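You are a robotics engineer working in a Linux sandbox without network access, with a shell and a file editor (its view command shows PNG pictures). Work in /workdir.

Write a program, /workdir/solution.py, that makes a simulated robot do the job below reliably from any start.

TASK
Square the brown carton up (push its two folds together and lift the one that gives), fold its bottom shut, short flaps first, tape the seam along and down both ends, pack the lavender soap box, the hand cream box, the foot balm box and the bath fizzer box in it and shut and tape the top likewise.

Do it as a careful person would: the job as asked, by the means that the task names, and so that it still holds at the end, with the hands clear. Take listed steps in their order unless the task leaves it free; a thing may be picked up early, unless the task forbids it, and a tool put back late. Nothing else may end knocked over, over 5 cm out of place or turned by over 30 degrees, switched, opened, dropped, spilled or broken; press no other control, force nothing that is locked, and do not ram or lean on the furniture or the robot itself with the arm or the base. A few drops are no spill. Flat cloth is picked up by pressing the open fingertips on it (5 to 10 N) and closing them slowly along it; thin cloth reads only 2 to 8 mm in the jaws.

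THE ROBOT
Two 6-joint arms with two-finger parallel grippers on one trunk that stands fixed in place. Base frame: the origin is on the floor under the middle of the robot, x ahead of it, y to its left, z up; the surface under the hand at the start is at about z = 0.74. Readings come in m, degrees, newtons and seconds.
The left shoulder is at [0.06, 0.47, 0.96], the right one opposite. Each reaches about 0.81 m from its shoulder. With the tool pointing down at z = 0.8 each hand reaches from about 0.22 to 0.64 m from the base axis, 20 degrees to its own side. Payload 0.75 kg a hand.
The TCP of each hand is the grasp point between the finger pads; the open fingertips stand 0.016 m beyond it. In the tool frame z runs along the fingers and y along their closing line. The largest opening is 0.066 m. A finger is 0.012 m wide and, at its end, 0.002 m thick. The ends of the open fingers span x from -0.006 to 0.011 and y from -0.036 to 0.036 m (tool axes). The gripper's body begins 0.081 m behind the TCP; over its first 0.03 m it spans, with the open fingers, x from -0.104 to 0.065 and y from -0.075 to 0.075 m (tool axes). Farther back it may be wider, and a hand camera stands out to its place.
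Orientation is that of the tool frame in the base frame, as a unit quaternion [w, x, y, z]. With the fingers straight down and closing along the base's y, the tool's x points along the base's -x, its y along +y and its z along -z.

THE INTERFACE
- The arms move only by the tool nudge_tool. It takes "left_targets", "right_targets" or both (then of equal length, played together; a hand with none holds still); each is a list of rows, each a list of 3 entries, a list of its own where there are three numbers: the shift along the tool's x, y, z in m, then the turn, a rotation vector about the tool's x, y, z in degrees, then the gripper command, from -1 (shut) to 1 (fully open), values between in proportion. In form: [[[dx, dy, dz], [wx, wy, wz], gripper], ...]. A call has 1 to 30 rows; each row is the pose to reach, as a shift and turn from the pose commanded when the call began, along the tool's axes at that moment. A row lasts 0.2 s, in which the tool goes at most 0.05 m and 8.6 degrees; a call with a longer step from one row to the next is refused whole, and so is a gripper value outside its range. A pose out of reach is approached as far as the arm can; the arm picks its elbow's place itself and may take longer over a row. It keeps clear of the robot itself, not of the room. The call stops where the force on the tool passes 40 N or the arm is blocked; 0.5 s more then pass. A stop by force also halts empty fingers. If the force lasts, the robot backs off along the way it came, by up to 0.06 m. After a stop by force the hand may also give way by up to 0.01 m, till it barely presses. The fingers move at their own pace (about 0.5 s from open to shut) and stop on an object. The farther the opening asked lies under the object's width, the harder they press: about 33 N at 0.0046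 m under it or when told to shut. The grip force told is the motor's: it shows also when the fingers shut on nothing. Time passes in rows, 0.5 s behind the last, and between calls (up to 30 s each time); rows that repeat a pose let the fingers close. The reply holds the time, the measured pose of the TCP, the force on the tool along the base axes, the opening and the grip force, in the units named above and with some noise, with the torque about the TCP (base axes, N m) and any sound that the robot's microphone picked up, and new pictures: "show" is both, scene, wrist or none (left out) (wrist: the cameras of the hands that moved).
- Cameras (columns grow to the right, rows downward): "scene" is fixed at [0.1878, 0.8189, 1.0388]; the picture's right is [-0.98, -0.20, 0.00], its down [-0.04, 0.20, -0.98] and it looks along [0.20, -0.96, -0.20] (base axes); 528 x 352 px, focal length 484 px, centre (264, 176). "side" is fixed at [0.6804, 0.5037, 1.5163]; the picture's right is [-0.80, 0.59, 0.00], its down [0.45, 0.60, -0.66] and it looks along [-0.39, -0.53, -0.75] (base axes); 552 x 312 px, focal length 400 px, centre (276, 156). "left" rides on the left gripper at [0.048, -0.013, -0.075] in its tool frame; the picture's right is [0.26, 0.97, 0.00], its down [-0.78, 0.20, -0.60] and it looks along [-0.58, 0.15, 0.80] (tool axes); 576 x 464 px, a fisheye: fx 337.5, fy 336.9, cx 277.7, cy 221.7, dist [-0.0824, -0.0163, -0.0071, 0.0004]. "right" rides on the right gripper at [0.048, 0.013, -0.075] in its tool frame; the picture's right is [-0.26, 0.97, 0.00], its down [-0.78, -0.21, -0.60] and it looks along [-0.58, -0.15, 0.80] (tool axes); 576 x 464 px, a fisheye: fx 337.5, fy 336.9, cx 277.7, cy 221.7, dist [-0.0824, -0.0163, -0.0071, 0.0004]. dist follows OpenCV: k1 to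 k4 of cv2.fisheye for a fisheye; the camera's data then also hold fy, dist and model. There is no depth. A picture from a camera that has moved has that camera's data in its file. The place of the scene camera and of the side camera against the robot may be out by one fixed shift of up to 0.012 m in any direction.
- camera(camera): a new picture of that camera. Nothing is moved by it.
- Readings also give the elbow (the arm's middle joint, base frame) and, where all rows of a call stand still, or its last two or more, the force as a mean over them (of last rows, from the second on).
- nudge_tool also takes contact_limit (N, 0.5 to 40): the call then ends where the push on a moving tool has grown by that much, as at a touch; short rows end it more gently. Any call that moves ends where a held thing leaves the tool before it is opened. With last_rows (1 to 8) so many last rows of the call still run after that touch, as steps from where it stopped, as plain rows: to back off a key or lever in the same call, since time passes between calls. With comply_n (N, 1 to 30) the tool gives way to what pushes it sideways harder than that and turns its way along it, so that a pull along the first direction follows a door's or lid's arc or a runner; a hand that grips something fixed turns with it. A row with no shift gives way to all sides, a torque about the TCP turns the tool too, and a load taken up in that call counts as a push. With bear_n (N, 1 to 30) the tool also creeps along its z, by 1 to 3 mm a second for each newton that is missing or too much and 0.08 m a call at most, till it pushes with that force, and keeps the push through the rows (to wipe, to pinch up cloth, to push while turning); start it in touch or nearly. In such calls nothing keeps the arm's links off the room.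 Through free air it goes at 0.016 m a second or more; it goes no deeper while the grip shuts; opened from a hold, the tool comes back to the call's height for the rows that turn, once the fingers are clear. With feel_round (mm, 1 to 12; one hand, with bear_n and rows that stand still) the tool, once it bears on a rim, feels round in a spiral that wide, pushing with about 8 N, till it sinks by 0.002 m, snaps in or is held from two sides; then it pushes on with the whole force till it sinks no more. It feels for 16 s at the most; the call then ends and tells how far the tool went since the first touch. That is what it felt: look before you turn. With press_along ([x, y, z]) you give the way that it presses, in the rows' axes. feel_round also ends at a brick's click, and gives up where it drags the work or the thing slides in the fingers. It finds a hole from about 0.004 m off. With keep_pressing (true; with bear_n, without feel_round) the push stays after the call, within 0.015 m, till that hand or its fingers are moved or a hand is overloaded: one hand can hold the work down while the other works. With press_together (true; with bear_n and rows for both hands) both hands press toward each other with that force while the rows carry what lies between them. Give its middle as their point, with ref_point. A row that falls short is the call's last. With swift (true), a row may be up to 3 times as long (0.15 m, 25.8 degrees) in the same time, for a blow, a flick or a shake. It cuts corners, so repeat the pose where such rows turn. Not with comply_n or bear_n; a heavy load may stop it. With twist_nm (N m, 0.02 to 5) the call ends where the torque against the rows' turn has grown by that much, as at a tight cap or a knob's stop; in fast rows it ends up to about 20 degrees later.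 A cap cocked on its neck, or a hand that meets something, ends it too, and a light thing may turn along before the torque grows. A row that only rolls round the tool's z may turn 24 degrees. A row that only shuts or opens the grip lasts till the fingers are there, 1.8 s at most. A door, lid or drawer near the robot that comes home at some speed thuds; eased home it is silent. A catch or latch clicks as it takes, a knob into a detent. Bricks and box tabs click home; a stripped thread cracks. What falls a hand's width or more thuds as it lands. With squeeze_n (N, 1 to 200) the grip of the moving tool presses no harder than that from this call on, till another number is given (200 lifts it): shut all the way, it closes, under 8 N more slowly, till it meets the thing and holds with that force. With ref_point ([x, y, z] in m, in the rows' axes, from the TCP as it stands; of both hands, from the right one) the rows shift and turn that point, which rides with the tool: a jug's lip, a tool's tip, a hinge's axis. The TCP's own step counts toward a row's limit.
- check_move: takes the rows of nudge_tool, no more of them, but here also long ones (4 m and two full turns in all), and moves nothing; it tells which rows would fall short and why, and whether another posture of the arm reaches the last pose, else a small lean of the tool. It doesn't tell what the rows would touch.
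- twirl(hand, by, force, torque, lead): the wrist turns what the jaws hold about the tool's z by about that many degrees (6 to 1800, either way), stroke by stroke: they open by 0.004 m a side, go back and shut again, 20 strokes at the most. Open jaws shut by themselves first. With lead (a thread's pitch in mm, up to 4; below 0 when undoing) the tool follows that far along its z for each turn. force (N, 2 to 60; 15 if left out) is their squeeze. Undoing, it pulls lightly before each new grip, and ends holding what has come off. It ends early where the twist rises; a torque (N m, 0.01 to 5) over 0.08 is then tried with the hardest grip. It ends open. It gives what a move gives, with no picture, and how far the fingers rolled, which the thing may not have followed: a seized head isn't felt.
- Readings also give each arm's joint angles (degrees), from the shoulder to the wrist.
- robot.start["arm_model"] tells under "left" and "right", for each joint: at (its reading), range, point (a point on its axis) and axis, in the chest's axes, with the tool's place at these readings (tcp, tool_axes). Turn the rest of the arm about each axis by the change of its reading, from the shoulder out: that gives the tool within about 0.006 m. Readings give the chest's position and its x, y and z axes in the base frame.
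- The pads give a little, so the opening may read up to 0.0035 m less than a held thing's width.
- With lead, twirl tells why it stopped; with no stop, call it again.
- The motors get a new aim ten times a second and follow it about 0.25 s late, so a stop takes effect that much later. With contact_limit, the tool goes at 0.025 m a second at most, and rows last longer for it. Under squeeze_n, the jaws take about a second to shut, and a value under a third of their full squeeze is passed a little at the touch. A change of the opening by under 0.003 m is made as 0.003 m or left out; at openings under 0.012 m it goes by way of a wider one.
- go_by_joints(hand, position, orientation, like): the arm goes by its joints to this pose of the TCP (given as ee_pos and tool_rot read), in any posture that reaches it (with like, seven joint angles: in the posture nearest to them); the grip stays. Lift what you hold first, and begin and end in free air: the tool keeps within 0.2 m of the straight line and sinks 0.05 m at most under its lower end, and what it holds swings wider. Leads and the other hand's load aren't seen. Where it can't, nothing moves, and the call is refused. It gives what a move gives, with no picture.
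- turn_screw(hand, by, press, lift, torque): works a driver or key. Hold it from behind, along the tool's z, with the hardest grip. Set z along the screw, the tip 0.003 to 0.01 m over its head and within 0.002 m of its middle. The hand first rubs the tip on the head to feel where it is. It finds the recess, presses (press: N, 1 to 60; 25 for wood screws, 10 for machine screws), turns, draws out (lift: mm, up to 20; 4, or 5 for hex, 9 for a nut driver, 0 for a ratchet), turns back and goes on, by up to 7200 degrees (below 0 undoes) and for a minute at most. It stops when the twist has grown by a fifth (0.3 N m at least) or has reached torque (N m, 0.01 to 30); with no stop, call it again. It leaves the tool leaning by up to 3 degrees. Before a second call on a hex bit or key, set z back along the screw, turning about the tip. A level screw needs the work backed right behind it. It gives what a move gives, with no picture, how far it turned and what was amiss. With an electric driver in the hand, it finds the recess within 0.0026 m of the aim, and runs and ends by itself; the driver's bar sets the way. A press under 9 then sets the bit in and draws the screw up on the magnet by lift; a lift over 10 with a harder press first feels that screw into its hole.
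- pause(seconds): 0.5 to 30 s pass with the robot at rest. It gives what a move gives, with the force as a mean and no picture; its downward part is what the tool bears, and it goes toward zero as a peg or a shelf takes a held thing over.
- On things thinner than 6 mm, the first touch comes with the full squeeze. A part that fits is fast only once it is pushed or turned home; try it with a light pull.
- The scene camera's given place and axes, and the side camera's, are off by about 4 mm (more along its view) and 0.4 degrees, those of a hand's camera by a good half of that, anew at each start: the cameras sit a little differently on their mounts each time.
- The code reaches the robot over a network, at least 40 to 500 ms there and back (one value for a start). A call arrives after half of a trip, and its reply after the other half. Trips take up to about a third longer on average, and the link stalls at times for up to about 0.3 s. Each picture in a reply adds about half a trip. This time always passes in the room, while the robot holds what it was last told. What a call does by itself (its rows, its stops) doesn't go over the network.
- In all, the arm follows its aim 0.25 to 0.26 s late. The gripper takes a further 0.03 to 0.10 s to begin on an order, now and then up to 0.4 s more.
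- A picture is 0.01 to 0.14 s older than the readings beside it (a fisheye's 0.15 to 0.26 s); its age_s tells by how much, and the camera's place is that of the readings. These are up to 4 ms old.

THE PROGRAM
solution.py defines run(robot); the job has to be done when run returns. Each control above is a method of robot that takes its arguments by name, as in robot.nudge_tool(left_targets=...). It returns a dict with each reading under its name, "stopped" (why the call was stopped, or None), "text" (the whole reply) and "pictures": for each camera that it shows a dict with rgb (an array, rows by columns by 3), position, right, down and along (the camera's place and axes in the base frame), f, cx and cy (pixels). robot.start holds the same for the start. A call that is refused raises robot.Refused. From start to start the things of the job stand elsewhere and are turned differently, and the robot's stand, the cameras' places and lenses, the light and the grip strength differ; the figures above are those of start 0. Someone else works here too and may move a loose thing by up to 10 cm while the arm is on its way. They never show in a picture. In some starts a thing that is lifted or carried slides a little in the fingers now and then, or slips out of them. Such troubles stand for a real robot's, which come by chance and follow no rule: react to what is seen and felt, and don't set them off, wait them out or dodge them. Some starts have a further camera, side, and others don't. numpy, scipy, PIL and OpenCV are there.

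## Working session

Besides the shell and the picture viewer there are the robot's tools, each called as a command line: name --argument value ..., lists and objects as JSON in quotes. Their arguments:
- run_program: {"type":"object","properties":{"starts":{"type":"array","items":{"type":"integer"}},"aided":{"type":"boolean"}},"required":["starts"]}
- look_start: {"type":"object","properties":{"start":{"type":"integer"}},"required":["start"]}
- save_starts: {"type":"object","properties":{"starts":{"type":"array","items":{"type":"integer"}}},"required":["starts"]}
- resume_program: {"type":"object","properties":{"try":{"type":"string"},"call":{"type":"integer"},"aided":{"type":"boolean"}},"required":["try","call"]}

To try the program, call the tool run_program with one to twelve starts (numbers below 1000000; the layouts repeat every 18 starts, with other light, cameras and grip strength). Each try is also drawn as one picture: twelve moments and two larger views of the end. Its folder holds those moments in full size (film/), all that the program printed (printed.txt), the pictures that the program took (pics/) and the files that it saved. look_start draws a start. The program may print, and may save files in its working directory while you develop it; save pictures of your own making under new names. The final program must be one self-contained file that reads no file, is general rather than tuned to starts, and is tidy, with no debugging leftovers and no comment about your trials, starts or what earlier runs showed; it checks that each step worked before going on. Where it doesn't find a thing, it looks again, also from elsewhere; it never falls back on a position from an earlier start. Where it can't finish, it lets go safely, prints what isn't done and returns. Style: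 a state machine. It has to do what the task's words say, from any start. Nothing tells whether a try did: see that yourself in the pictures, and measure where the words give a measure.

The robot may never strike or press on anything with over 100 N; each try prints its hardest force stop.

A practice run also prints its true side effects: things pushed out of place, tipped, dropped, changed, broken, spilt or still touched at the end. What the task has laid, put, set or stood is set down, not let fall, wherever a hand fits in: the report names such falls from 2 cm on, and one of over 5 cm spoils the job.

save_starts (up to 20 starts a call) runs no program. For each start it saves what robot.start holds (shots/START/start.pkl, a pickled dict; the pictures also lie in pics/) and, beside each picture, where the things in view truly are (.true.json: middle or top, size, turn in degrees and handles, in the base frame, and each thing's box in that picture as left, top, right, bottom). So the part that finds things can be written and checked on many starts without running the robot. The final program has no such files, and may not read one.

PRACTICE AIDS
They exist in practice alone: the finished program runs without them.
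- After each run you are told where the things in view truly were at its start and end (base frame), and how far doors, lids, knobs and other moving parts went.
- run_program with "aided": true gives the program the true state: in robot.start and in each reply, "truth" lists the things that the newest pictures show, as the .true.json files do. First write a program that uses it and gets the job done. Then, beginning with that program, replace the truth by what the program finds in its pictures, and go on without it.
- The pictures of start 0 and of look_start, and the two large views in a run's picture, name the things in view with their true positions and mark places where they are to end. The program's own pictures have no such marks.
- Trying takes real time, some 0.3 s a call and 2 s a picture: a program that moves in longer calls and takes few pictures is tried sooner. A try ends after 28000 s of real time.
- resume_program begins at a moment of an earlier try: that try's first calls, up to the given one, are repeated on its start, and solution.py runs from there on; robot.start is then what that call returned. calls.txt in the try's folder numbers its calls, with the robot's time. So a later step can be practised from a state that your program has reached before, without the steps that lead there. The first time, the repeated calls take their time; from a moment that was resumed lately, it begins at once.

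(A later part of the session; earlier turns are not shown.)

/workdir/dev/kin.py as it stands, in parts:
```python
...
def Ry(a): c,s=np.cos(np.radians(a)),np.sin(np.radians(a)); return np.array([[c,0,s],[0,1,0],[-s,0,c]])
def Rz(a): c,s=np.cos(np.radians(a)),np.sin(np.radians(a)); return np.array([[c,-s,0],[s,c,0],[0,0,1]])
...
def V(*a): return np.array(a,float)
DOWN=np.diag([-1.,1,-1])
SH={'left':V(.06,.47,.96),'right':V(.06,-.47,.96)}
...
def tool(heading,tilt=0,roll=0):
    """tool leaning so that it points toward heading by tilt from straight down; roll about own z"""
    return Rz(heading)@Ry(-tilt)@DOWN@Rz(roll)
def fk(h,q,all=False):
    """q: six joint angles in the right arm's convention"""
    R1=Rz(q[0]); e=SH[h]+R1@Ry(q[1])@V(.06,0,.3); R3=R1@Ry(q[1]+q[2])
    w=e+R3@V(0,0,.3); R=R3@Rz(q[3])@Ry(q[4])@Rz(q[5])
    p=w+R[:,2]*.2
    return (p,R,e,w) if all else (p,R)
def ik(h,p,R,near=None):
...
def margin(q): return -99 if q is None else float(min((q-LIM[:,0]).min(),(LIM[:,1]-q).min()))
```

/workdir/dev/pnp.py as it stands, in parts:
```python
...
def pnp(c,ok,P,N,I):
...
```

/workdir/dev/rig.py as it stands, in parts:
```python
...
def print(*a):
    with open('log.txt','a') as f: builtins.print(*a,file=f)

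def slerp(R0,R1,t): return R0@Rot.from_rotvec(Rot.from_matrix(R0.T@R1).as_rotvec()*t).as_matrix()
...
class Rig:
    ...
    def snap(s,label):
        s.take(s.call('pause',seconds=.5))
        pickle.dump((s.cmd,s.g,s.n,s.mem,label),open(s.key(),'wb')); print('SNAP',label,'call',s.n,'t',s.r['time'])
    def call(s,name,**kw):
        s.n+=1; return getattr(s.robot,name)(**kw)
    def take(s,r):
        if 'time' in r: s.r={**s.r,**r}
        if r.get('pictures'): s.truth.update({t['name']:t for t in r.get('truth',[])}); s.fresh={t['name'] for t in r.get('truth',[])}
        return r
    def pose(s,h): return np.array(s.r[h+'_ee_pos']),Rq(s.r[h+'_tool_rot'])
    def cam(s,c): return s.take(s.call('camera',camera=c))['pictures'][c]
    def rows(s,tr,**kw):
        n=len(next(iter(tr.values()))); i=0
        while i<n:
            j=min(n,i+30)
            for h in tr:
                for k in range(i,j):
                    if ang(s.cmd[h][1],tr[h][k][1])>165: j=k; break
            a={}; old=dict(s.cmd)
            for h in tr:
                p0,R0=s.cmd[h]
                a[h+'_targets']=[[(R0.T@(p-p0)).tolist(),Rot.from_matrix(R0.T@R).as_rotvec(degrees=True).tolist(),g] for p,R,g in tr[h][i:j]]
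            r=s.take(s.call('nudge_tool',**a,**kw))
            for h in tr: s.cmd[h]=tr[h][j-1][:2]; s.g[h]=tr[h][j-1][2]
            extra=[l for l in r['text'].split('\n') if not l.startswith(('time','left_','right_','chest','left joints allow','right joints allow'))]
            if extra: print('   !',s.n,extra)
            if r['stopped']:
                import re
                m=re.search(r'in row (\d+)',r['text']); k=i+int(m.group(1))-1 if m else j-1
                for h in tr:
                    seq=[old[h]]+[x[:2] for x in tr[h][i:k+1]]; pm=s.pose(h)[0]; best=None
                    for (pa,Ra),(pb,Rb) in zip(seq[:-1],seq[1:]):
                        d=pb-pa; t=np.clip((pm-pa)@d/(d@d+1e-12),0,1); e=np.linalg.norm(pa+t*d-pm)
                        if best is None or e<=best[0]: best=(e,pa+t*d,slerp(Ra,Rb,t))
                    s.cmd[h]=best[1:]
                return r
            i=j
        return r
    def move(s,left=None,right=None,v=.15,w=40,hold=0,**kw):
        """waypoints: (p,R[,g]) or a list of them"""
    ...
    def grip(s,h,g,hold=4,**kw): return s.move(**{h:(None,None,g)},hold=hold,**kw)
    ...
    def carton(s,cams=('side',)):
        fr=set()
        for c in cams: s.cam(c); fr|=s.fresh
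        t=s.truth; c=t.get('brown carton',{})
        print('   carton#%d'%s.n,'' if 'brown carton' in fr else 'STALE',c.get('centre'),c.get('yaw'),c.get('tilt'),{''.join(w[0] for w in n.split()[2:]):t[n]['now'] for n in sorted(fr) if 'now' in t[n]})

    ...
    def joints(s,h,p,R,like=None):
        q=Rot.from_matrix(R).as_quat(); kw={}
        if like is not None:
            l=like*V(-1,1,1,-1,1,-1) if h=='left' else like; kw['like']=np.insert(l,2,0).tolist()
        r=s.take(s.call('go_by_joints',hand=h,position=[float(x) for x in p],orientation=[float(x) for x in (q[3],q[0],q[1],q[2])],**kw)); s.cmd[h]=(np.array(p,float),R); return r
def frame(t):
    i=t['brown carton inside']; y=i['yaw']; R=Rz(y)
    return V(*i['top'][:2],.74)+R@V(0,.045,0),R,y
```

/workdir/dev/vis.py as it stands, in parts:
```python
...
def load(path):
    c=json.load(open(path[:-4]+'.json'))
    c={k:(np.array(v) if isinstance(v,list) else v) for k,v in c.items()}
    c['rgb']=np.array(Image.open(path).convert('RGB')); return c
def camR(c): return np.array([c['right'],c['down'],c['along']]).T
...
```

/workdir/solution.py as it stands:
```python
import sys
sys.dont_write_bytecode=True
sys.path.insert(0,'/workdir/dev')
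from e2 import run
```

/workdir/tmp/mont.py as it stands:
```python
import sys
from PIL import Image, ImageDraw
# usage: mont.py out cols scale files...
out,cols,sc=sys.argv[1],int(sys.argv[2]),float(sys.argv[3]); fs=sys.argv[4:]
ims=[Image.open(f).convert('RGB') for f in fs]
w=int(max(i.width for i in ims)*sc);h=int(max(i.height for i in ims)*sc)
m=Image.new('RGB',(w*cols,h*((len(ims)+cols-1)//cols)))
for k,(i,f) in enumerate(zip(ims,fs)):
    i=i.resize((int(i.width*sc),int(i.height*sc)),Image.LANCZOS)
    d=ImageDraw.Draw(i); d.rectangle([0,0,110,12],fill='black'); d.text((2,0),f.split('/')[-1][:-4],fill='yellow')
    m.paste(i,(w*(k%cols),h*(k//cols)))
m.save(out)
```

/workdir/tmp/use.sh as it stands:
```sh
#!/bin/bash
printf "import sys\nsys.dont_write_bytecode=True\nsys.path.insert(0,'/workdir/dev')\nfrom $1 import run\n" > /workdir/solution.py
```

```bash
cd /workdir; cat > tmp/c2.py <<'E'
import sys,pickle; sys.path.insert(0,'/workdir/dev')
from pnp import *
np.set_printoptions(precision=2,suppress=True,linewidth=170)
def axes(h,q):
    p,R,e,w=fk(h,q,True); R1=Rz(q[0]); R3=R1@Ry(q[1]+q[2])
    return [(SH[h],V(0,0,1)),(SH[h],R1[:,1]),(e,R1[:,1]),(w,R3[:,2]),(w,(R3@Rz(q[3]))[:,1]),(w,R[:,2])],p,R,e,w
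def design(h,x):
    """columns: twist at TCP (mm, deg) per parameter"""
    q=x['q']; ax,p,R,e,w=axes(h,q); cols={}
    tw=lambda o,a:np.r_[np.cross(a,p-o)*np.pi/180*1e3,a]
    for i,(o,a) in enumerate(ax): cols['q%d'%(i+1)]=tw(o,a)
    for i,n in enumerate('xyz'):
        cols['tr'+n]=tw(p,R[:,i]); cols['tt'+n]=np.r_[R[:,i],0,0,0]; cols['bt'+n]=np.r_[np.eye(3)[i],0,0,0]; cols['br'+n]=tw(SH[h],np.eye(3)[i])
    ms=[(1,(SH[h]+e)/2,.8),(2,(e+w)/2,.7),(5,w+R[:,2]*.08,.9)]
    for i,(o,a) in enumerate(ax):
        cols['g%d'%(i+1)]=tw(o,a)*sum(np.cross(c-o,V(0,0,-9.8*m))@a for k,c,m in ms if k>=i)
        cols['b%d'%(i+1)]=tw(o,a)*np.sign(q[i]-x['q0'][i])
    return cols,p
sets={'joints':['q%d'%i for i in range(1,7)]}
sets['j+tool']=sets['joints']+['trx','try','ttx','tty','ttz']
sets['j+tool+g']=sets['j+tool']+['g2','g3','g5']
sets['j+tool+bt']=sets['j+tool']+['btx','bty','btz']
sets['j+tool+bl']=sets['j+tool']+['b%d'%i for i in range(1,7)]
for run in ('004_start15','004_start10'):
    d=pickle.load(open(f'/workdir/tmp/{run}.pkl','rb'))
    for h in ('right','left'):
        D=[];Y=[]
        for x in d['data']:
            if x['h']!=h or len(x['obs'][0])<120: continue
            c=x['cam'];R,t=x['pnp']; dR=R@camR(c).T; p,Rt=x['pose']; pt=t+dR@(p-c['position'])
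            Y.append(np.r_[(pt-p)*1e3,Rot.from_matrix(dR).as_rotvec(degrees=True)]); D.append(design(h,x)[0])
        Y=np.array(Y); print(run,h,len(Y),'mean',Y.mean(0),'std',Y.std(0))
        Wt=V(1,1,1,4,4,4)
        for n,ks in sets.items():
            A=np.array([[dd[k] for k in ks] for dd in D]).transpose(0,2,1)
            pr=np.diag([.1 if k[0] in 'qg' or k[:2] in('tr','br') else .1 for k in ks])
            b=np.linalg.lstsq(np.vstack([(A*Wt[None,:,None]).reshape(-1,len(ks)),pr]),np.r_[(Y*Wt).ravel(),np.zeros(len(ks))],rcond=None)[0]
            print('  %-10s'%n,(Y-A@b).std(0),' '.join('%s=%.2f'%(k,v) for k,v in zip(ks,b)))
E
python3 tmp/c2.py
```

```text
004_start15 right 20 mean [ 1.41  0.21 -0.04 -0.87  1.65 -3.47] std [3.79 4.29 1.22 0.7  0.49 0.21]
  joints     [3.68 3.85 1.4  0.2  0.26 0.18] q1=-0.44 q2=1.25 q3=-1.85 q4=0.70 q5=2.50 q6=2.86
  j+tool     [1.05 1.09 1.07 0.15 0.16 0.19] q1=-0.52 q2=0.74 q3=-1.38 q4=0.76 q5=2.53 q6=2.77 trx=0.26 try=0.02 ttx=-5.80 tty=-0.37 ttz=1.40
  j+tool+g   [1.   1.06 0.77 0.19 0.16 0.18] q1=-0.52 q2=1.45 q3=-1.04 q4=0.77 q5=2.29 q6=2.77 trx=0.31 try=-0.03 ttx=-5.79 tty=-0.49 ttz=-0.10 g2=-0.09 g3=-0.07 g5=-0.54
  j+tool+bt  [1.03 0.55 0.6  0.13 0.16 0.16] q1=-0.36 q2=0.10 q3=-0.17 q4=0.78 q5=2.02 q6=2.92 trx=0.27 try=0.00 ttx=-5.16 tty=-0.26 ttz=3.28 btx=4.50 bty=2.13 btz=2.89
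  j+tool+bl  [0.92 0.93 0.96 0.19 0.17 0.16] q1=-0.53 q2=0.81 q3=-1.43 q4=0.78 q5=2.54 q6=2.76 trx=0.29 try=0.00 ttx=-5.59 tty=-0.34 ttz=1.18 b1=-0.07 b2=-0.05 b3=0.03 b4=0.04 b5=-0.02 b6=0.04
004_start15 left 22 mean [ 3.26  0.21 -1.22 -1.64  0.26 -0.65] std [2.63 1.09 0.82 0.12 0.32 0.31]
  joints     [2.46 1.34 0.45 0.15 0.27 0.35] q1=0.67 q2=-0.83 q3=1.83 q4=-1.20 q5=-2.29 q6=1.36
  j+tool     [1.53 1.13 0.56 0.16 0.18 0.34] q1=0.79 q2=-2.42 q3=3.33 q4=-1.54 q5=-2.20 q6=1.55 trx=-0.32 try=0.16 ttx=-4.14 tty=1.17 ttz=7.99
  j+tool+g   [1.56 1.17 0.5  0.15 0.15 0.32] q1=0.79 q2=-3.40 q3=2.27 q4=-1.59 q5=-2.37 q6=1.56 trx=-0.35 try=0.24 ttx=-4.17 tty=1.31 ttz=8.89 g2=0.09 g3=0.31 g5=1.58
  j+tool+bt  [0.98 0.61 0.42 0.11 0.07 0.22] q1=-0.10 q2=-0.42 q3=-0.13 q4=-1.30 q5=-0.99 q6=0.67 trx=-0.12 try=0.30 ttx=-7.17 tty=1.62 ttz=8.75 btx=2.48 bty=13.42 btz=1.51
  j+tool+bl  [1.41 1.04 0.56 0.17 0.22 0.28] q1=0.75 q2=-2.38 q3=3.31 q4=-1.53 q5=-2.28 q6=1.49 trx=-0.30 try=0.20 ttx=-3.78 tty=1.18 ttz=7.69 b1=-0.05 b2=-0.02 b3=-0.08 b4=-0.06 b5=-0.02 b6=-0.19
004_start10 right 21 mean [-0.65  3.79  1.12  0.1  -0.83 -0.34] std [1.32 0.93 1.33 0.2  0.16 0.14]
  joints     [1.56 1.28 1.23 0.29 0.15 0.15] q1=0.58 q2=-0.09 q3=-0.13 q4=-0.27 q5=-0.41 q6=1.04
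  j+tool     [1.08 0.8  1.16 0.18 0.2  0.13] q1=0.54 q2=-0.06 q3=-0.11 q4=-0.27 q5=-0.39 q6=1.01 trx=0.18 try=-0.14 ttx=-1.13 tty=1.06 ttz=-0.37
  j+tool+g   [1.06 0.78 0.89 0.2  0.22 0.14] q1=0.54 q2=-0.56 q3=-0.24 q4=-0.27 q5=-0.21 q6=1.00 trx=0.14 try=-0.10 ttx=-1.16 tty=1.13 ttz=0.64 g2=0.06 g3=0.01 g5=0.27
  j+tool+bt  [0.92 0.53 0.85 0.15 0.2  0.14] q1=0.06 q2=0.52 q3=-0.63 q4=-0.34 q5=-0.50 q6=0.55 trx=0.19 try=-0.16 ttx=-1.35 tty=0.12 ttz=1.08 btx=-4.77 bty=1.18 btz=3.21
  j+tool+bl  [1.05 0.81 1.08 0.18 0.21 0.13] q1=0.54 q2=-0.11 q3=-0.11 q4=-0.27 q5=-0.37 q6=1.00 trx=0.18 try=-0.12 ttx=-1.26 tty=1.02 ttz=-0.12 b1=0.03 b2=0.05 b3=-0.01 b4=-0.04 b5=-0.02 b6=-0.01
004_start10 left 20 mean [-0.2  -3.51  1.91 -4.32  2.41  4.03] std [2.54 1.46 1.94 0.5  0.53 0.54]
  joints     [2.17 1.66 0.87 0.13 0.19 0.49] q1=0.98 q2=-1.90 q3=3.33 q4=-3.57 q5=-4.15 q6=-3.01
  j+tool     [1.54 1.35 0.77 0.11 0.16 0.44] q1=0.95 q2=-3.60 q3=4.66 q4=-3.74 q5=-3.74 q6=-2.99 trx=-0.18 try=-0.02 ttx=-3.72 tty=1.91 ttz=10.14
  j+tool+g   [1.55 1.29 0.68 0.14 0.13 0.45] q1=0.97 q2=-4.62 q3=-0.64 q4=-3.77 q5=-3.79 q6=-2.97 trx=-0.18 try=0.05 ttx=-3.85 tty=1.82 ttz=10.77 g2=0.10 g3=1.46 g5=-0.39
  j+tool+bt  [0.91 0.53 0.73 0.11 0.07 0.29] q1=0.51 q2=-1.46 q3=0.61 q4=-3.62 q5=-2.13 q6=-3.41 trx=-0.05 try=0.15 ttx=-7.07 tty=2.82 ttz=10.95 btx=-1.21 bty=12.04 btz=-0.16
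  j+tool+bl  [1.25 1.17 0.68 0.21 0.2  0.32] q1=0.94 q2=-3.68 q3=4.92 q4=-3.85 q5=-4.14 q6=-2.99 trx=-0.23 try=0.21 ttx=-3.10 tty=2.24 ttz=9.55 b1=-0.03 b2=-0.11 b3=-0.23 b4=-0.12 b5=-0.01 b6=-0.28
```

```bash
cd /workdir; python3 - <<'E'
s=open('tmp/c2.py').read()
s=s.replace("    ms=[","    for i,(o,a) in enumerate(ax): cols['r%d'%(i+1)]=tw(p,a); cols['p%d'%(i+1)]=tw(o,a)*V(1,1,1,0,0,0)\n    ms=[")
a=s.index("sets={"); b=s.index("for run in")
s=s[:a]+"""T=['trx','try','ttx','tty','ttz']
sets={'r456+t+bt':['r4','r5','r6']+T+['btx','bty','btz'],'r456+t+q123':['r4','r5','r6','q1','q2','q3']+T,'r+t+p':['r%d'%i for i in (1,2,4,5,6)]+T+['p%d'%i for i in range(1,6)],
'r456+q+t+bt':['r4','r5','r6','q1','q2','q3','q4','q5']+T+['btx','bty','btz']}
"""+s[b:]
open('tmp/c3.py','w').write(s)
E
python3 tmp/c3.py
```

```text
004_start15 right 20 mean [ 1.41  0.21 -0.04 -0.87  1.65 -3.47] std [3.79 4.29 1.22 0.7  0.49 0.21]
  r456+t+bt  [0.94 0.8  1.41 0.13 0.16 0.16] r4=0.83 r5=1.95 r6=3.26 trx=0.26 try=0.01 ttx=-6.53 tty=-0.02 ttz=5.47 btx=-0.25 bty=-2.27 btz=5.71
  r456+t+q123 [0.99 0.76 1.34 0.13 0.16 0.17] r4=0.81 r5=2.21 r6=3.09 q1=-0.18 q2=-0.72 q3=0.46 trx=0.26 try=0.01 ttx=-6.15 tty=-0.58 ttz=2.98
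  r+t+p      [0.97 0.78 0.98 0.12 0.16 0.16] r1=-0.19 r2=0.53 r4=0.81 r5=1.42 r6=3.08 trx=0.27 try=0.00 ttx=-6.04 tty=-0.31 ttz=3.31 p1=-0.09 p2=-0.10 p3=-0.53 p4=-0.24 p5=1.36
  r456+q+t+bt [1.   0.47 0.55 0.13 0.16 0.17] r4=0.72 r5=-0.24 r6=3.08 q1=-0.19 q2=0.18 q3=-0.30 q4=0.10 q5=2.31 trx=0.27 try=0.01 ttx=-5.04 tty=-0.29 ttz=2.93 btx=4.20 bty=3.11 btz=2.36
004_start15 left 22 mean [ 3.26  0.21 -1.22 -1.64  0.26 -0.65] std [2.63 1.09 0.82 0.12 0.32 0.31]
  r456+t+bt  [0.68 0.63 0.75 0.11 0.06 0.23] r4=-1.41 r5=-1.62 r6=0.78 trx=-0.17 try=0.40 ttx=-6.74 tty=0.89 ttz=6.44 btx=0.89 bty=6.54 btz=4.69
  r456+t+q123 [0.86 0.85 0.92 0.14 0.09 0.25] r4=-1.51 r5=-1.88 r6=1.14 q1=0.36 q2=-0.82 q3=1.08 trx=-0.23 try=0.42 ttx=-5.17 tty=0.79 ttz=3.76
  r+t+p      [0.8  0.52 0.9  0.11 0.07 0.21] r1=-0.43 r2=-0.33 r4=-1.29 r5=-1.28 r6=0.34 trx=-0.10 try=0.38 ttx=-5.45 tty=1.86 ttz=2.75 p1=0.70 p2=-0.20 p3=0.05 p4=-1.24 p5=1.12
  r456+q+t+bt [0.74 0.5  0.53 0.11 0.06 0.21] r4=-0.98 r5=-1.08 r6=0.42 q1=-0.36 q2=0.10 q3=-0.51 q4=-0.34 q5=-0.12 trx=-0.12 try=0.37 ttx=-7.21 tty=0.89 ttz=7.43 btx=3.68 bty=11.36 btz=3.72
004_start10 right 21 mean [-0.65  3.79  1.12  0.1  -0.83 -0.34] std [1.32 0.93 1.33 0.2  0.16 0.14]
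  r456+t+bt  [1.22 0.85 1.31 0.14 0.2  0.14] r4=-0.34 r5=-0.62 r6=0.50 trx=0.20 try=-0.16 ttx=-0.70 tty=0.18 ttz=1.13 btx=-0.65 bty=3.61 btz=2.28
  r456+t+q123 [1.07 0.81 0.95 0.17 0.19 0.14] r4=-0.29 r5=-0.59 r6=0.90 q1=0.42 q2=0.33 q3=-0.37 trx=0.18 try=-0.14 ttx=-1.00 tty=0.95 ttz=-1.81
  r+t+p      [0.96 0.75 0.9  0.14 0.2  0.14] r1=-0.11 r2=-0.19 r4=-0.35 r5=-0.43 r6=0.40 trx=0.20 try=-0.17 ttx=-0.94 tty=1.23 ttz=-1.36 p1=0.60 p2=0.73 p3=-1.01 p4=-0.38 p5=0.90
  r456+q+t+bt [0.92 0.53 0.81 0.15 0.2  0.14] r4=0.23 r5=-0.28 r6=0.59 q1=0.10 q2=0.61 q3=-0.76 q4=-0.56 q5=-0.19 trx=0.19 try=-0.16 ttx=-1.20 tty=0.10 ttz=0.84 btx=-4.67 bty=1.81 btz=2.90
004_start10 left 20 mean [-0.2  -3.51  1.91 -4.32  2.41  4.03] std [2.54 1.46 1.94 0.5  0.53 0.54]
  r456+t+bt  [0.72 1.21 1.72 0.12 0.1  0.31] r4=-3.56 r5=-3.05 r6=-3.94 trx=-0.01 try=0.25 ttx=-7.04 tty=-0.12 ttz=7.08 btx=-1.76 bty=3.43 btz=8.37
  r456+t+q123 [0.72 1.25 1.71 0.12 0.1  0.29] r4=-3.55 r5=-2.81 r6=-3.94 q1=-0.01 q2=-1.22 q3=0.99 trx=-0.01 try=0.23 ttx=-6.10 tty=-0.43 ttz=5.37
  r+t+p      [0.75 0.72 1.1  0.11 0.08 0.29] r1=0.36 r2=-0.70 r4=-3.67 r5=-2.32 r6=-3.56 trx=-0.09 try=0.21 ttx=-5.31 tty=1.89 ttz=4.98 p1=0.77 p2=-1.34 p3=1.27 p4=-3.04 p5=-0.33
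  r456+q+t+bt [0.77 0.53 0.63 0.11 0.08 0.29] r4=-1.06 r5=-0.54 r6=-3.66 q1=0.26 q2=-1.25 q3=0.50 q4=-2.58 q5=-1.72 trx=-0.07 try=0.20 ttx=-7.20 tty=1.90 ttz=10.28 btx=-0.68 bty=10.77 btz=0.84
```

```bash
cd /workdir
cat > dev/e1.py <<'E'
from rig import *
def run(robot):
    s=Rig(robot); O,C,y=frame(s.truth)
    W=lambda x,yy,z:O+C@V(x,yy,z)
    RL=tool(y,40); RR=tool(y+180,25)
    tip=V(-.006,0,.016)
    L=lambda x,z:(W(x,0,z)-RL@tip,RL); Rr=lambda x,z:(W(x,0,z)-RR@tip,RR)
    loc=lambda h:np.round(C.T@(s.pose(h)[0]+s.pose(h)[1]@tip-O)*1e3,1)
    def st(tag): s.st(tag); print('    tips',loc('left'),loc('right'))
    s.move(left=L(-.12,.15),right=Rr(.26,.15))
    s.move(left=L(-.12,.02),right=Rr(.26,.02)); st('above')
    s.move(left=L(-.12,-.004),right=Rr(.26,-.01),v=.03); st('down')
    s.move(left=L(-.12,-.010),right=Rr(.26,-.016),v=.03); st('down')
    s.move(left=L(-.10,.002),right=Rr(.24,-.002),v=.03,show='wrist'); st('at folds')
    s.move(left=L(-.088,.002),right=Rr(.226,-.002),v=.03); st('pushed')
    s.carton(('scene',))
    for th in (10,20,35,50,70,90):
        a=np.radians(th)
        s.move(right=Rr(.1+.14*np.cos(a)-.012,.14*np.sin(a)*(1 if th<40 else .9)),v=.04); st('th %d'%th)
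        s.carton(('scene',))
    s.snap('up')
    s.move(right=Rr(.2,.15),v=.04); s.st(); s.carton(('scene',))
    s.move(left=L(-.14,.02),v=.04); s.st(); s.carton(('scene',))
    s.take(s.call('pause',seconds=10)); s.carton(('scene',))
E
sed -i "s/{''.join(w\[0\] for w in n.split()\[2:\]):t\[n\]\['now'\] for n in sorted(fr) if 'now' in t\[n\]})/' '.join('%s=%d'%(''.join(w[0] for w in n.split()[2:]),t[n]['now']) for n in sorted(fr) if 'now' in t[n]))/" dev/rig.py
tmp/use.sh e1
```

```text
(no output)
```

run_program --starts '[1]' --aided true

```text
start 1: the program ran to its end; ended at 45 s after 26 calls; force stops 4, the hardest at 66 N; side effects: none; picture: runs/005_start1/film.png
truly, at the start (base frame, m): brown carton middle [0.446, -0.038, 0.742], turned -105.0 degrees; lavender soap box middle [0.355, 0.338, 0.759], turned -62.0 degrees; brown carton inside top [0.403, -0.027, 0.813], turned -105.0 degrees; hand cream box middle [0.432, 0.373, 0.761], turned -62.0 degrees; foot balm box middle [0.416, 0.214, 0.758], turned -62.0 degrees; bath fizzer box middle [0.494, 0.247, 0.769], turned -62.0 degrees; brown carton left bottom flap middle [0.374, 0.012, 0.748], turned to 0.0 degrees (shut 90.0, open 0.0); brown carton front bottom flap middle [0.362, -0.016, 0.742], turned to 0.0 degrees (shut 90.0, open 0.0); brown carton left wall middle [0.454, -0.009, 0.748], turned to 2.0 degrees (shut 90.0, open 0.0); brown carton back bottom flap middle [0.327, -0.152, 0.751], turned to 0.0 degrees (shut 90.0, open 0.0); brown carton back wall middle [0.41, -0.174, 0.751], turned to 178.0 degrees (shut 90.0, open 0.0); brown carton right bottom flap middle [0.323, -0.182, 0.744], turned to -0.0 degrees (shut 90.0, open 0.0); brown carton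 left top flap middle [0.533, -0.03, 0.748], turned to 0.0 degrees (shut 90.0, open 0.0); brown carton front top flap middle [0.529, -0.06, 0.742], turned to 0.0 degrees (shut 90.0, open 0.0); brown carton right wall middle [0.402, -0.203, 0.744], turned to 2.0 degrees (shut 90.0, open 0.0); brown carton back top flap middle [0.494, -0.196, 0.751], turned to 0.0 degrees (shut 90.0, open 0.0)
truly, at the end (base frame, m): brown carton middle [0.446, -0.038, 0.742], turned -105.0 degrees; lavender soap box middle [0.355, 0.338, 0.759], turned -62.0 degrees; brown carton inside top [0.403, -0.027, 0.813], turned -105.0 degrees; hand cream box middle [0.432, 0.373, 0.761], turned -62.0 degrees; foot balm box middle [0.416, 0.214, 0.758], turned -62.0 degrees; bath fizzer box middle [0.494, 0.247, 0.769], turned -62.0 degrees; brown carton left wall middle [0.454, -0.009, 0.748], turned to 2.0 degrees (shut 90.0, open 0.0); brown carton left top flap middle [0.533, -0.03, 0.748], turned to 0.0 degrees (shut 90.0, open 0.0); brown carton left bottom flap middle [0.374, 0.012, 0.748], turned to 0.0 degrees (shut 90.0, open 0.0); brown carton right wall middle [0.402, -0.203, 0.744], turned to 2.0 degrees (shut 90.0, open 0.0); brown carton back wall middle [0.41, -0.174, 0.751], turned to 178.0 degrees (shut 90.0, open 0.0); brown carton front top flap middle [0.529, -0.06, 0.742], turned to 0.0 degrees (shut 90.0, open 0.0); brown carton right bottom flap middle [0.323, -0.182, 0.744], turned to -0.0 degrees (shut 90.0, open 0.0); brown carton front bottom flap middle [0.362, -0.016, 0.742], turned to 0.0 degrees (shut 90.0, open 0.0); brown carton right top flap middle [0.482, -0.224, 0.744], turned to -0.0 degrees (shut 90.0, open 0.0); brown carton back bottom flap middle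 [0.327, -0.152, 0.751], turned to 0.0 degrees (shut 90.0, open 0.0)
truly, parts that move: brown carton left bottom flap turns from 90 (shut) to 0 (open) degrees: 0 at the start, 0 to 0 on the way, 0 at the end; brown carton front bottom flap turns from 90 (shut) to 0 (open) degrees: 0 at the start, 0 to 0 on the way, 0 at the end; brown carton left wall turns from 90 (shut) to 0 (open) degrees: 2 at the start, 2 to 2 on the way, 2 at the end; brown carton back bottom flap turns from 90 (shut) to 0 (open) degrees: 0 at the start, 0 to 0 on the way, 0 at the end; brown carton back wall turns from 90 (shut) to 0 (open) degrees: 178 at the start, 178 to 178 on the way, 178 at the end; brown carton right bottom flap turns from 90 (shut) to 0 (open) degrees: -0 at the start, -0 to -0 on the way, -0 at the end; brown carton left top flap turns from 90 (shut) to 0 (open) degrees: 0 at the start, 0 to 0 on the way, 0 at the end; brown carton front top flap turns from 90 (shut) to 0 (open) degrees: 0 at the start, 0 to 0 on the way, 0 at the end
```

```bash
cd /workdir; cat $(ls -d runs/* | tail -1)/log.txt
```

```text
#2 t=5.3 above l e[-1.   2.1  3.7] 0.5° F[-3.8  2.9  2.8] w66.0 r e[2.3 4.9 5.4] 1.1° F[1.4 0.2 1.3] w66.0
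    tips [-121.8   -1.5   23.6] [254.5   0.9  25.7]
   ! 3 ['stops so far: 1, the hardest at 66 N', 'stopped in row 5 (right hand): the force on the tool passed its limit at 66 N (the readings are from after the stop); the commanded pose is now the measured one']
#3 t=7.0 down l e[-0.7  1.5 -0. ] 0.5° F[ 3.2 -1.2  1.3] w65.3 r e[ 1.4  4.6 -0. ] 2.0° F[-0.9 -0.5  4.9] w66.0
    tips [-121.2   -1.1    4. ] [254.8   0.3  14.4]
   ! 4 ['stops so far: 2, the hardest at 66 N', 'stopped in row 4 (right hand): the force on the tool passed its limit at 54 N (the readings are from after the stop); the commanded pose is now the measured one']
#4 t=8.5 down l e[-0.5  1.7  0. ] 0.4° F[-0.3  1.5  1.8] w65.8 r e[2.1 5.1 0.5] 2.9° F[-0.8 -2.1  6.2] w66.0
    tips [-121.5   -0.9    4. ] [254.    0.7  15.2]
   ! 5 ['stops so far: 3, the hardest at 66 N', 'stopped in row 4 (right hand): the force on the tool passed its limit at 63 N (the readings are from after the stop); the commanded pose is now the measured one']
#5 t=10.0 at folds l e[-1.4  0.2  1.9] 0.5° F[ 2.6 -1.6 -0.9] w66.0 r e[1.3 2.1 2.9] 2.8° F[-1.8 -1.8  5.5] w66.0
    tips [-113.9   -1.4    5.2] [254.    0.7  15. ]
   ! 6 ['stops so far: 4, the hardest at 66 N', 'stopped in row 4 (right hand): the force on the tool passed its limit at 58 N (the readings are from after the stop); the commanded pose is now the measured one']
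#6 t=12.1 pushed l e[-0.3 -0.3  5.8] 0.5° F[ 1.4 -1.4 -0.7] w66.0 r e[1.2 1.2 3.4] 2.9° F[-0.9 -2.   7.2] w66.0
    tips [-106.5   -0.1    8.7] [253.8   0.8  15.2]
   carton#7  [0.446, -0.038, 0.742] -105.0 0 bbf=0 bw=178 fbf=0 ftf=0 lbf=0 ltf=0 lw=2 rbf=0 rtf=0 rw=2
   ! 8 ['stops so far: 4, the hardest at 66 N']
#8 t=14.4 th 10 l e[-0.5 -0.1  5.6] 0.5° F[ 1.  -0.6 -0.1] w66.0 r e[-3.4 -3.2  0.4] 2.4° F[ 0.3 -0.1 -2.8] w66.0
    tips [-106.6   -0.4    8.5] [229.4  -2.6  25.2]
   carton#9  [0.446, -0.038, 0.742] -105.0 0 bbf=0 btf=0 bw=178 ftf=0 lbf=0 ltf=0 lw=2 rbf=0 rtf=0 rw=2
   ! 10 ['stops so far: 4, the hardest at 66 N']
#10 t=16.4 th 20 l e[-0.7  0.   5.4] 0.6° F[ 0.  -0.7  0.5] w66.0 r e[-4.8 -3.9 -1. ] 2.2° F[ 0.8 -0.5 -3.8] w66.0
    tips [-106.7   -0.6    8.4] [224.1  -3.7  47.3]
   carton#11  [0.446, -0.038, 0.742] -105.0 0 bbf=0 btf=0 bw=178 ftf=0 lbf=0 ltf=0 lw=2 rbf=0 rtf=0 rw=2
   ! 12 ['stops so far: 4, the hardest at 66 N']
#12 t=18.7 th 35 l e[-0.8  0.1  5.4] 0.6° F[ 0.5 -0.9 -0.1] w66.0 r e[-3.1 -6.6 -0.2] 2.2° F[-0.6  1.1 -3.7] w66.0
    tips [-106.7   -0.7    8.4] [209.4  -1.3  80.6]
   carton#13  [0.446, -0.038, 0.742] -105.0 0 bbf=0 btf=0 bw=178 ftf=0 lbf=0 ltf=0 lw=2 rbf=0 rtf=0 rw=2
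   ! 14 ['stops so far: 4, the hardest at 66 N']
#14 t=20.7 th 50 l e[-0.9  0.2  5.3] 0.6° F[ 1.1 -0.9  0.6] w66.0 r e[-3.3 -6.9  0.5] 2.1° F[ 0.8 -0.4 -3.9] w66.0
    tips [-106.8   -0.9    8.2] [185.2  -1.5  97.5]
   carton#15  [0.446, -0.038, 0.742] -105.0 0 bbf=0 btf=0 bw=178 ftf=0 lbf=0 ltf=0 lw=2 rbf=0 rtf=0 rw=2
   ! 16 ['stops so far: 4, the hardest at 66 N']
#16 t=23.1 th 70 l e[-1.   0.4  5.2] 0.6° F[-0.7 -1.  -0.4] w66.0 r e[-1.4 -7.8 10.1] 2.7° F[-3.5 -2.2 -0.8] w66.0
    tips [-107.    -1.     8.1] [143.3   0.8 129.1]
   carton#17  [0.446, -0.038, 0.742] -105.0 0 bbf=0 btf=0 bw=178 fbf=0 ftf=0 lbf=0 ltf=0 lw=2 rbf=0 rw=2
   ! 18 ['stops so far: 4, the hardest at 66 N']
#18 t=25.7 th 90 l e[-1.1  0.5  5.1] 0.7° F[ 1.7  1.2 -0.4] w66.0 r e[-1.5 -8.9 11.7] 2.6° F[-4.1 -2.4 -0.4] w66.0
    tips [-107.    -1.1    8.1] [ 96.4   0.9 138.3]
   carton#19  [0.446, -0.038, 0.742] -105.0 0 bbf=0 btf=0 bw=178 fbf=0 ftf=0 lbf=0 ltf=0 lw=2 rbf=0 rw=2
SNAP up call 20 t 27.4
   ! 21 ['stops so far: 4, the hardest at 66 N']
#21 t=31.2  l e[-1.2  0.6  4.9] 0.7° F[ 0.2 -1.   0.1] w66.0 r e[-0.3 -7.1  2.9] 2.3° F[ 4.8  2.6 -2.6] w66.0
   carton#22  [0.446, -0.038, 0.742] -105.0 0 bbf=0 bw=178 fbf=0 ftf=0 lbf=0 ltf=0 lw=2 rbf=0 rtf=0 rw=2
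   ! 23 ['stops so far: 4, the hardest at 66 N']
#23 t=33.5  l e[-4.1  1.1 -3.9] 1.4° F[ 5.9 -3.2 -4.3] w66.0 r e[-1.5 -7.4  2.2] 2.3° F[ 4.4  2.  -1.6] w66.0
   carton#24  [0.446, -0.038, 0.742] -105.0 0 bbf=0 bw=178 fbf=0 ftf=0 lbf=0 ltf=0 lw=2 rbf=0 rtf=0 rw=2
   carton#26  [0.446, -0.038, 0.742] -105.0 0 bbf=0 bw=178 fbf=0 ftf=0 lbf=0 ltf=0 lw=2 rbf=0 rtf=0 rw=2
```

```bash
cd /workdir/runs/005_start1; ls film pics | grep png | tr '\n' ' '; python3 /workdir/tmp/mont.py /workdir/tmp/a.png 2 1.4 film/03*.png pics/007_scene.png pics/005_right.png pics/005_left.png
```

```text
00_0s.png 01_5s.png 02_12s.png 03_15s.png 04_17s.png 05_21s.png 06_23s.png 07_31s.png 08_32s.png 09_34s.png 10_45s.png 11_45s.png 000_left.png 000_right.png 000_scene.png 000_side.png 006_left.png 006_right.png 009_scene.png 011_scene.png 013_scene.png 015_scene.png 017_scene.png 019_scene.png 021_scene.png 025_scene.png 027_scene.png 030_scene.png Traceback (most recent call last):
  File "/workdir/tmp/mont.py", line 5, in <module>
    ims=[Image.open(f).convert('RGB') for f in fs]
         ~~~~~~~~~~^^^
    fp = builtins.open(filename, "rb")
FileNotFoundError: [Errno 2] No such file or directory: 'pics/007_scene.png'
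```

View /workdir/tmp/a.png

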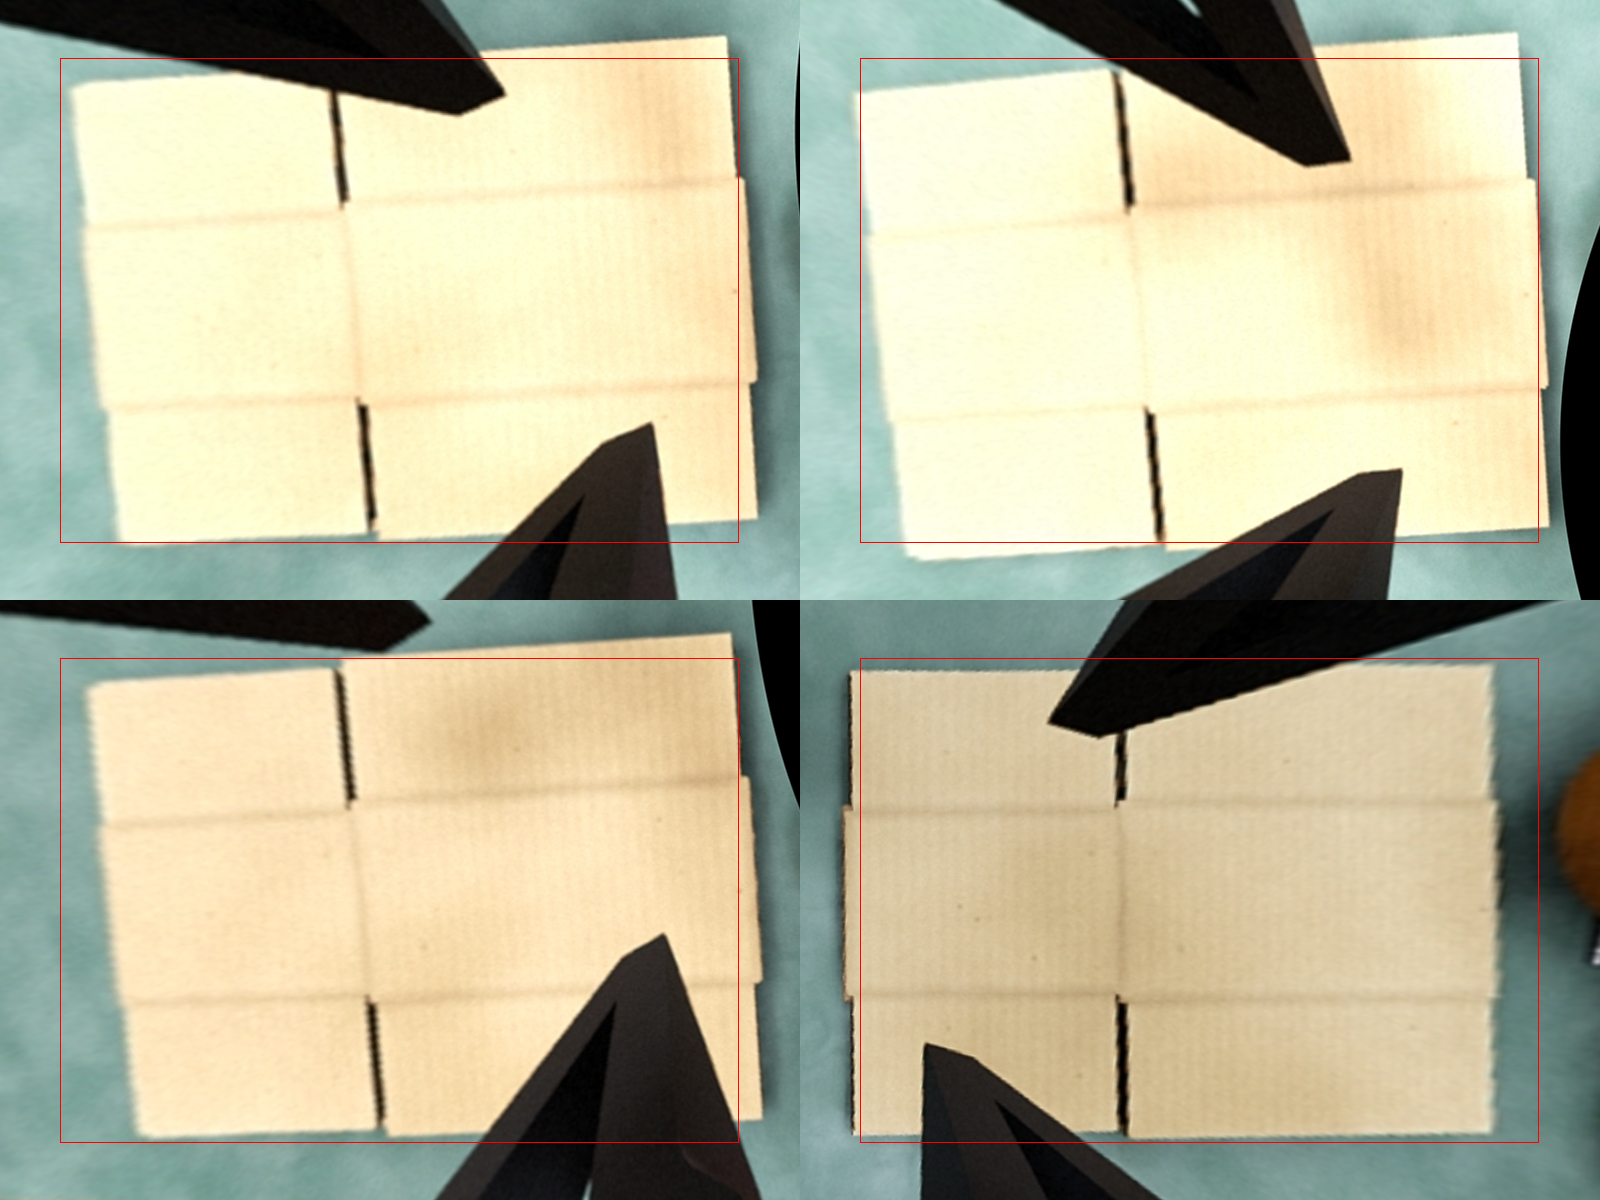

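```bash
cd /workdir/runs/005_start1; python3 /workdir/tmp/mont.py /workdir/tmp/a.png 2 1.0 film/02*.png pics/009_scene.png pics/006_right.png pics/006_left.png; head -9 calls.txt
```

```text
1 3.5 s nudge_tool
2 5.3 s nudge_tool
3 7.0 s nudge_tool
4 8.5 s nudge_tool
5 10.0 s nudge_tool
6 12.1 s nudge_tool
7 12.4 s camera
8 14.4 s nudge_tool
9 14.7 s camera
```

View /workdir/tmp/a.png

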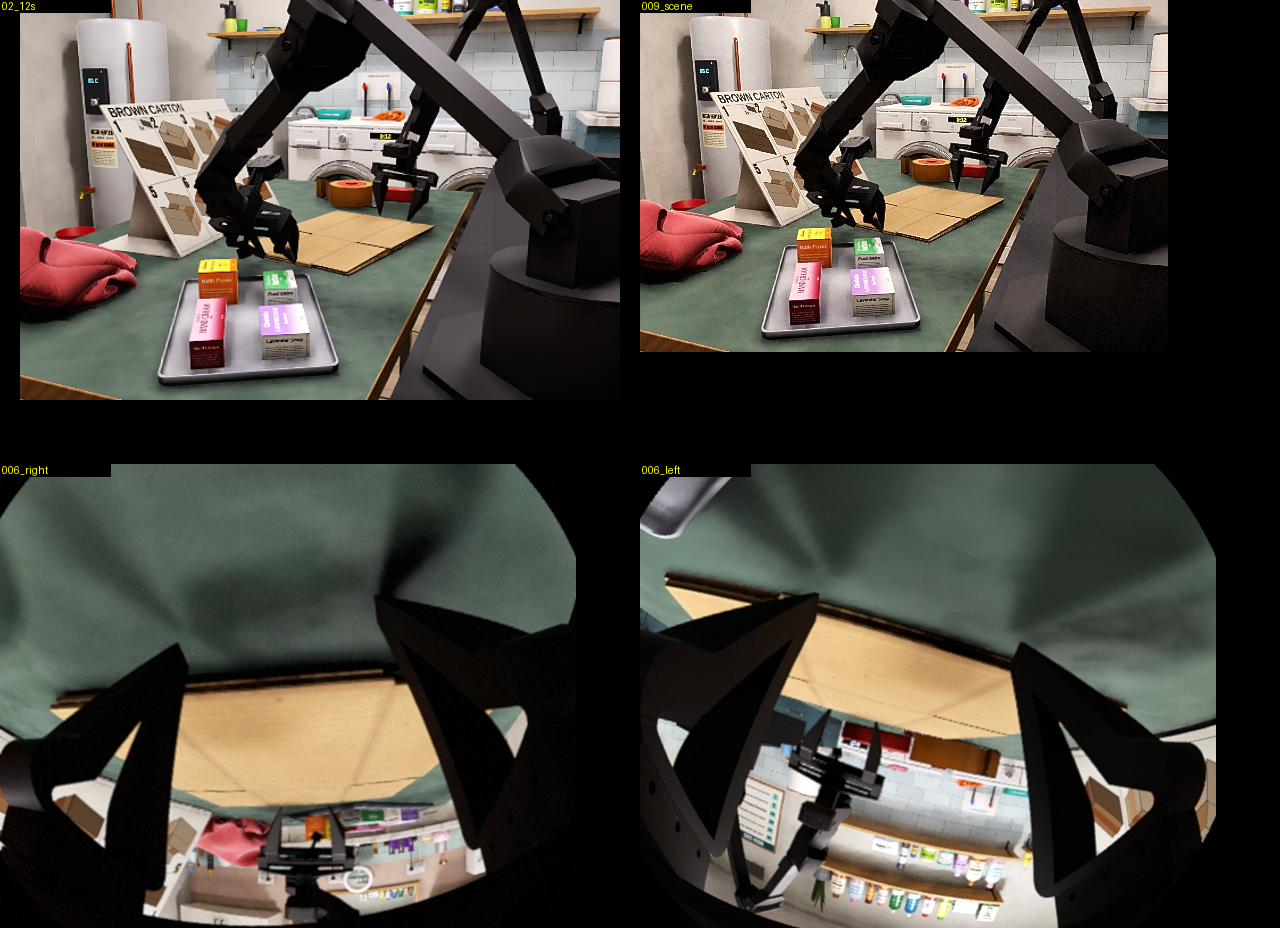

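```bash
cd /workdir
python3 - <<'E'
s=open('/workdir/dev/rig.py').read()
s=s.replace("                    s.cmd[h]=best[1:]\n","                    s.cmd[h]=s.pose(h) if 'now the measured one' in r['text'] else best[1:]\n")
s=s.replace("'right joints allow'))","'right joints allow','stops so far'))")
s=s.replace("""    def cam(s,c): return s.take(s.call('camera',camera=c))['pictures'][c]""","""    def cam(s,c,save=None):
        p=s.take(s.call('camera',camera=c))['pictures'][c]
        if save:
            from PIL import Image; Image.fromarray(p['rgb']).save('v_%s.png'%save)
            pickle.dump(dict(cam=p,r={k:v for k,v in s.r.items() if k not in('pictures','text')},truth=s.truth),open('v_%s.pkl'%save,'wb'))
        return p""")
s=s.replace("for c in cams: s.cam(c); fr|=s.fresh","for c in cams: s.cam(c,'%03d_%s'%(s.n+1,c)); fr|=s.fresh")
open('/workdir/dev/rig.py','w').write(s)
E
cat > dev/e2.py <<'E'
from rig import *
BODY=np.array([[x,y,z] for x in (-.104,.065) for y in (-.075,.075) for z in (-.081,-.13)]+[[0,.04,.016],[0,-.04,.016],[0,0,-.25]])
def run(robot):
    s=Rig(robot); O,C,y=frame(s.truth); mid=O+C@V(.07,0,.01); rng=np.random.default_rng(2); data=[]
    park={'left':(V(.3,.42,1.05),DOWN),'right':(V(.3,-.45,1.05),DOWN)}
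    for h,o in (('right','left'),('left','right')):
        s.move(**{o:park[o]}); k=0; sg=1 if h=='right' else -1; tries=0
        along=V(-.58,-.15*sg,.8); cp=V(.048,.013*sg,-.075)
        while k<26 and tries<200000:
            tries+=1
            R=tool(rng.uniform(-180,180),rng.uniform(25 if k%4 else 0,85),rng.uniform(-180,180))
            a=R@along
            if a[2]>-.6: continue
            p=mid-a*rng.uniform(.18,.33)-R@cp+rng.uniform(-.03,.03,3)
            if p[2]<.8 or p[0]>.55 or p[0]<.2 or sg*p[1]>.15: continue
            if k%3==1 and abs((ik(h,p,R,s.q(h)) if ik(h,p,R) is not None else V(0,0,0,0))[3])<45: continue
            q=s.q(h); ok=True; Q=[]
            for t in np.linspace(0,1,15):
                pp,RR=s.cmd[h][0]*(1-t)+p*t,slerp(s.cmd[h][1],R,t)
                q=ik(h,pp,RR,q); B=pp+BODY@RR.T; Q.append(q)
                if margin(q)<8 or abs(q[4])<18 or q[2]<35 or q[4]>112 or B[:,2].min()<.83 or (B[:,0]-.5*(B[:,2]-.83)).max()>.56 or (B[B[:,0]<.22,2]<.9).any(): ok=False; break
            if not ok: continue
            s.move(**{h:(p,R)},v=.2,hold=2); c=s.cam(h); k+=1
            data.append(dict(h=h,cmd=(p,R),qc=q,q=s.q(h),q0=Q[-2],Q=Q,pose=s.pose(h),cam=c,F=s.r[h+'_ft_force'],T=s.r[h+'_ft_torque']))
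            print(h,np.round(q),np.round(s.q(h)-q,1))
        s.move(**{h:(s.cmd[h][0]+V(0,0,.08),None)})
        s.joints(h,*park[h],like=ik(h,*park[h]))
    pickle.dump(dict(truth=s.truth,data=data),open('cal.pkl','wb'))
    s.move(left=(V(.33,.10,1.0),tool(-90,50)),right=(V(.33,-.1,.97),tool(90,0)))
    s.cam('left','g0'); s.grip('right',-1); s.cam('left','g1'); s.cam('right','g3')
    s.move(right=(None,tool(0,0),1),hold=2); s.cam('left','g2')
E
tmp/use.sh e2
```

```text
(no output)
```

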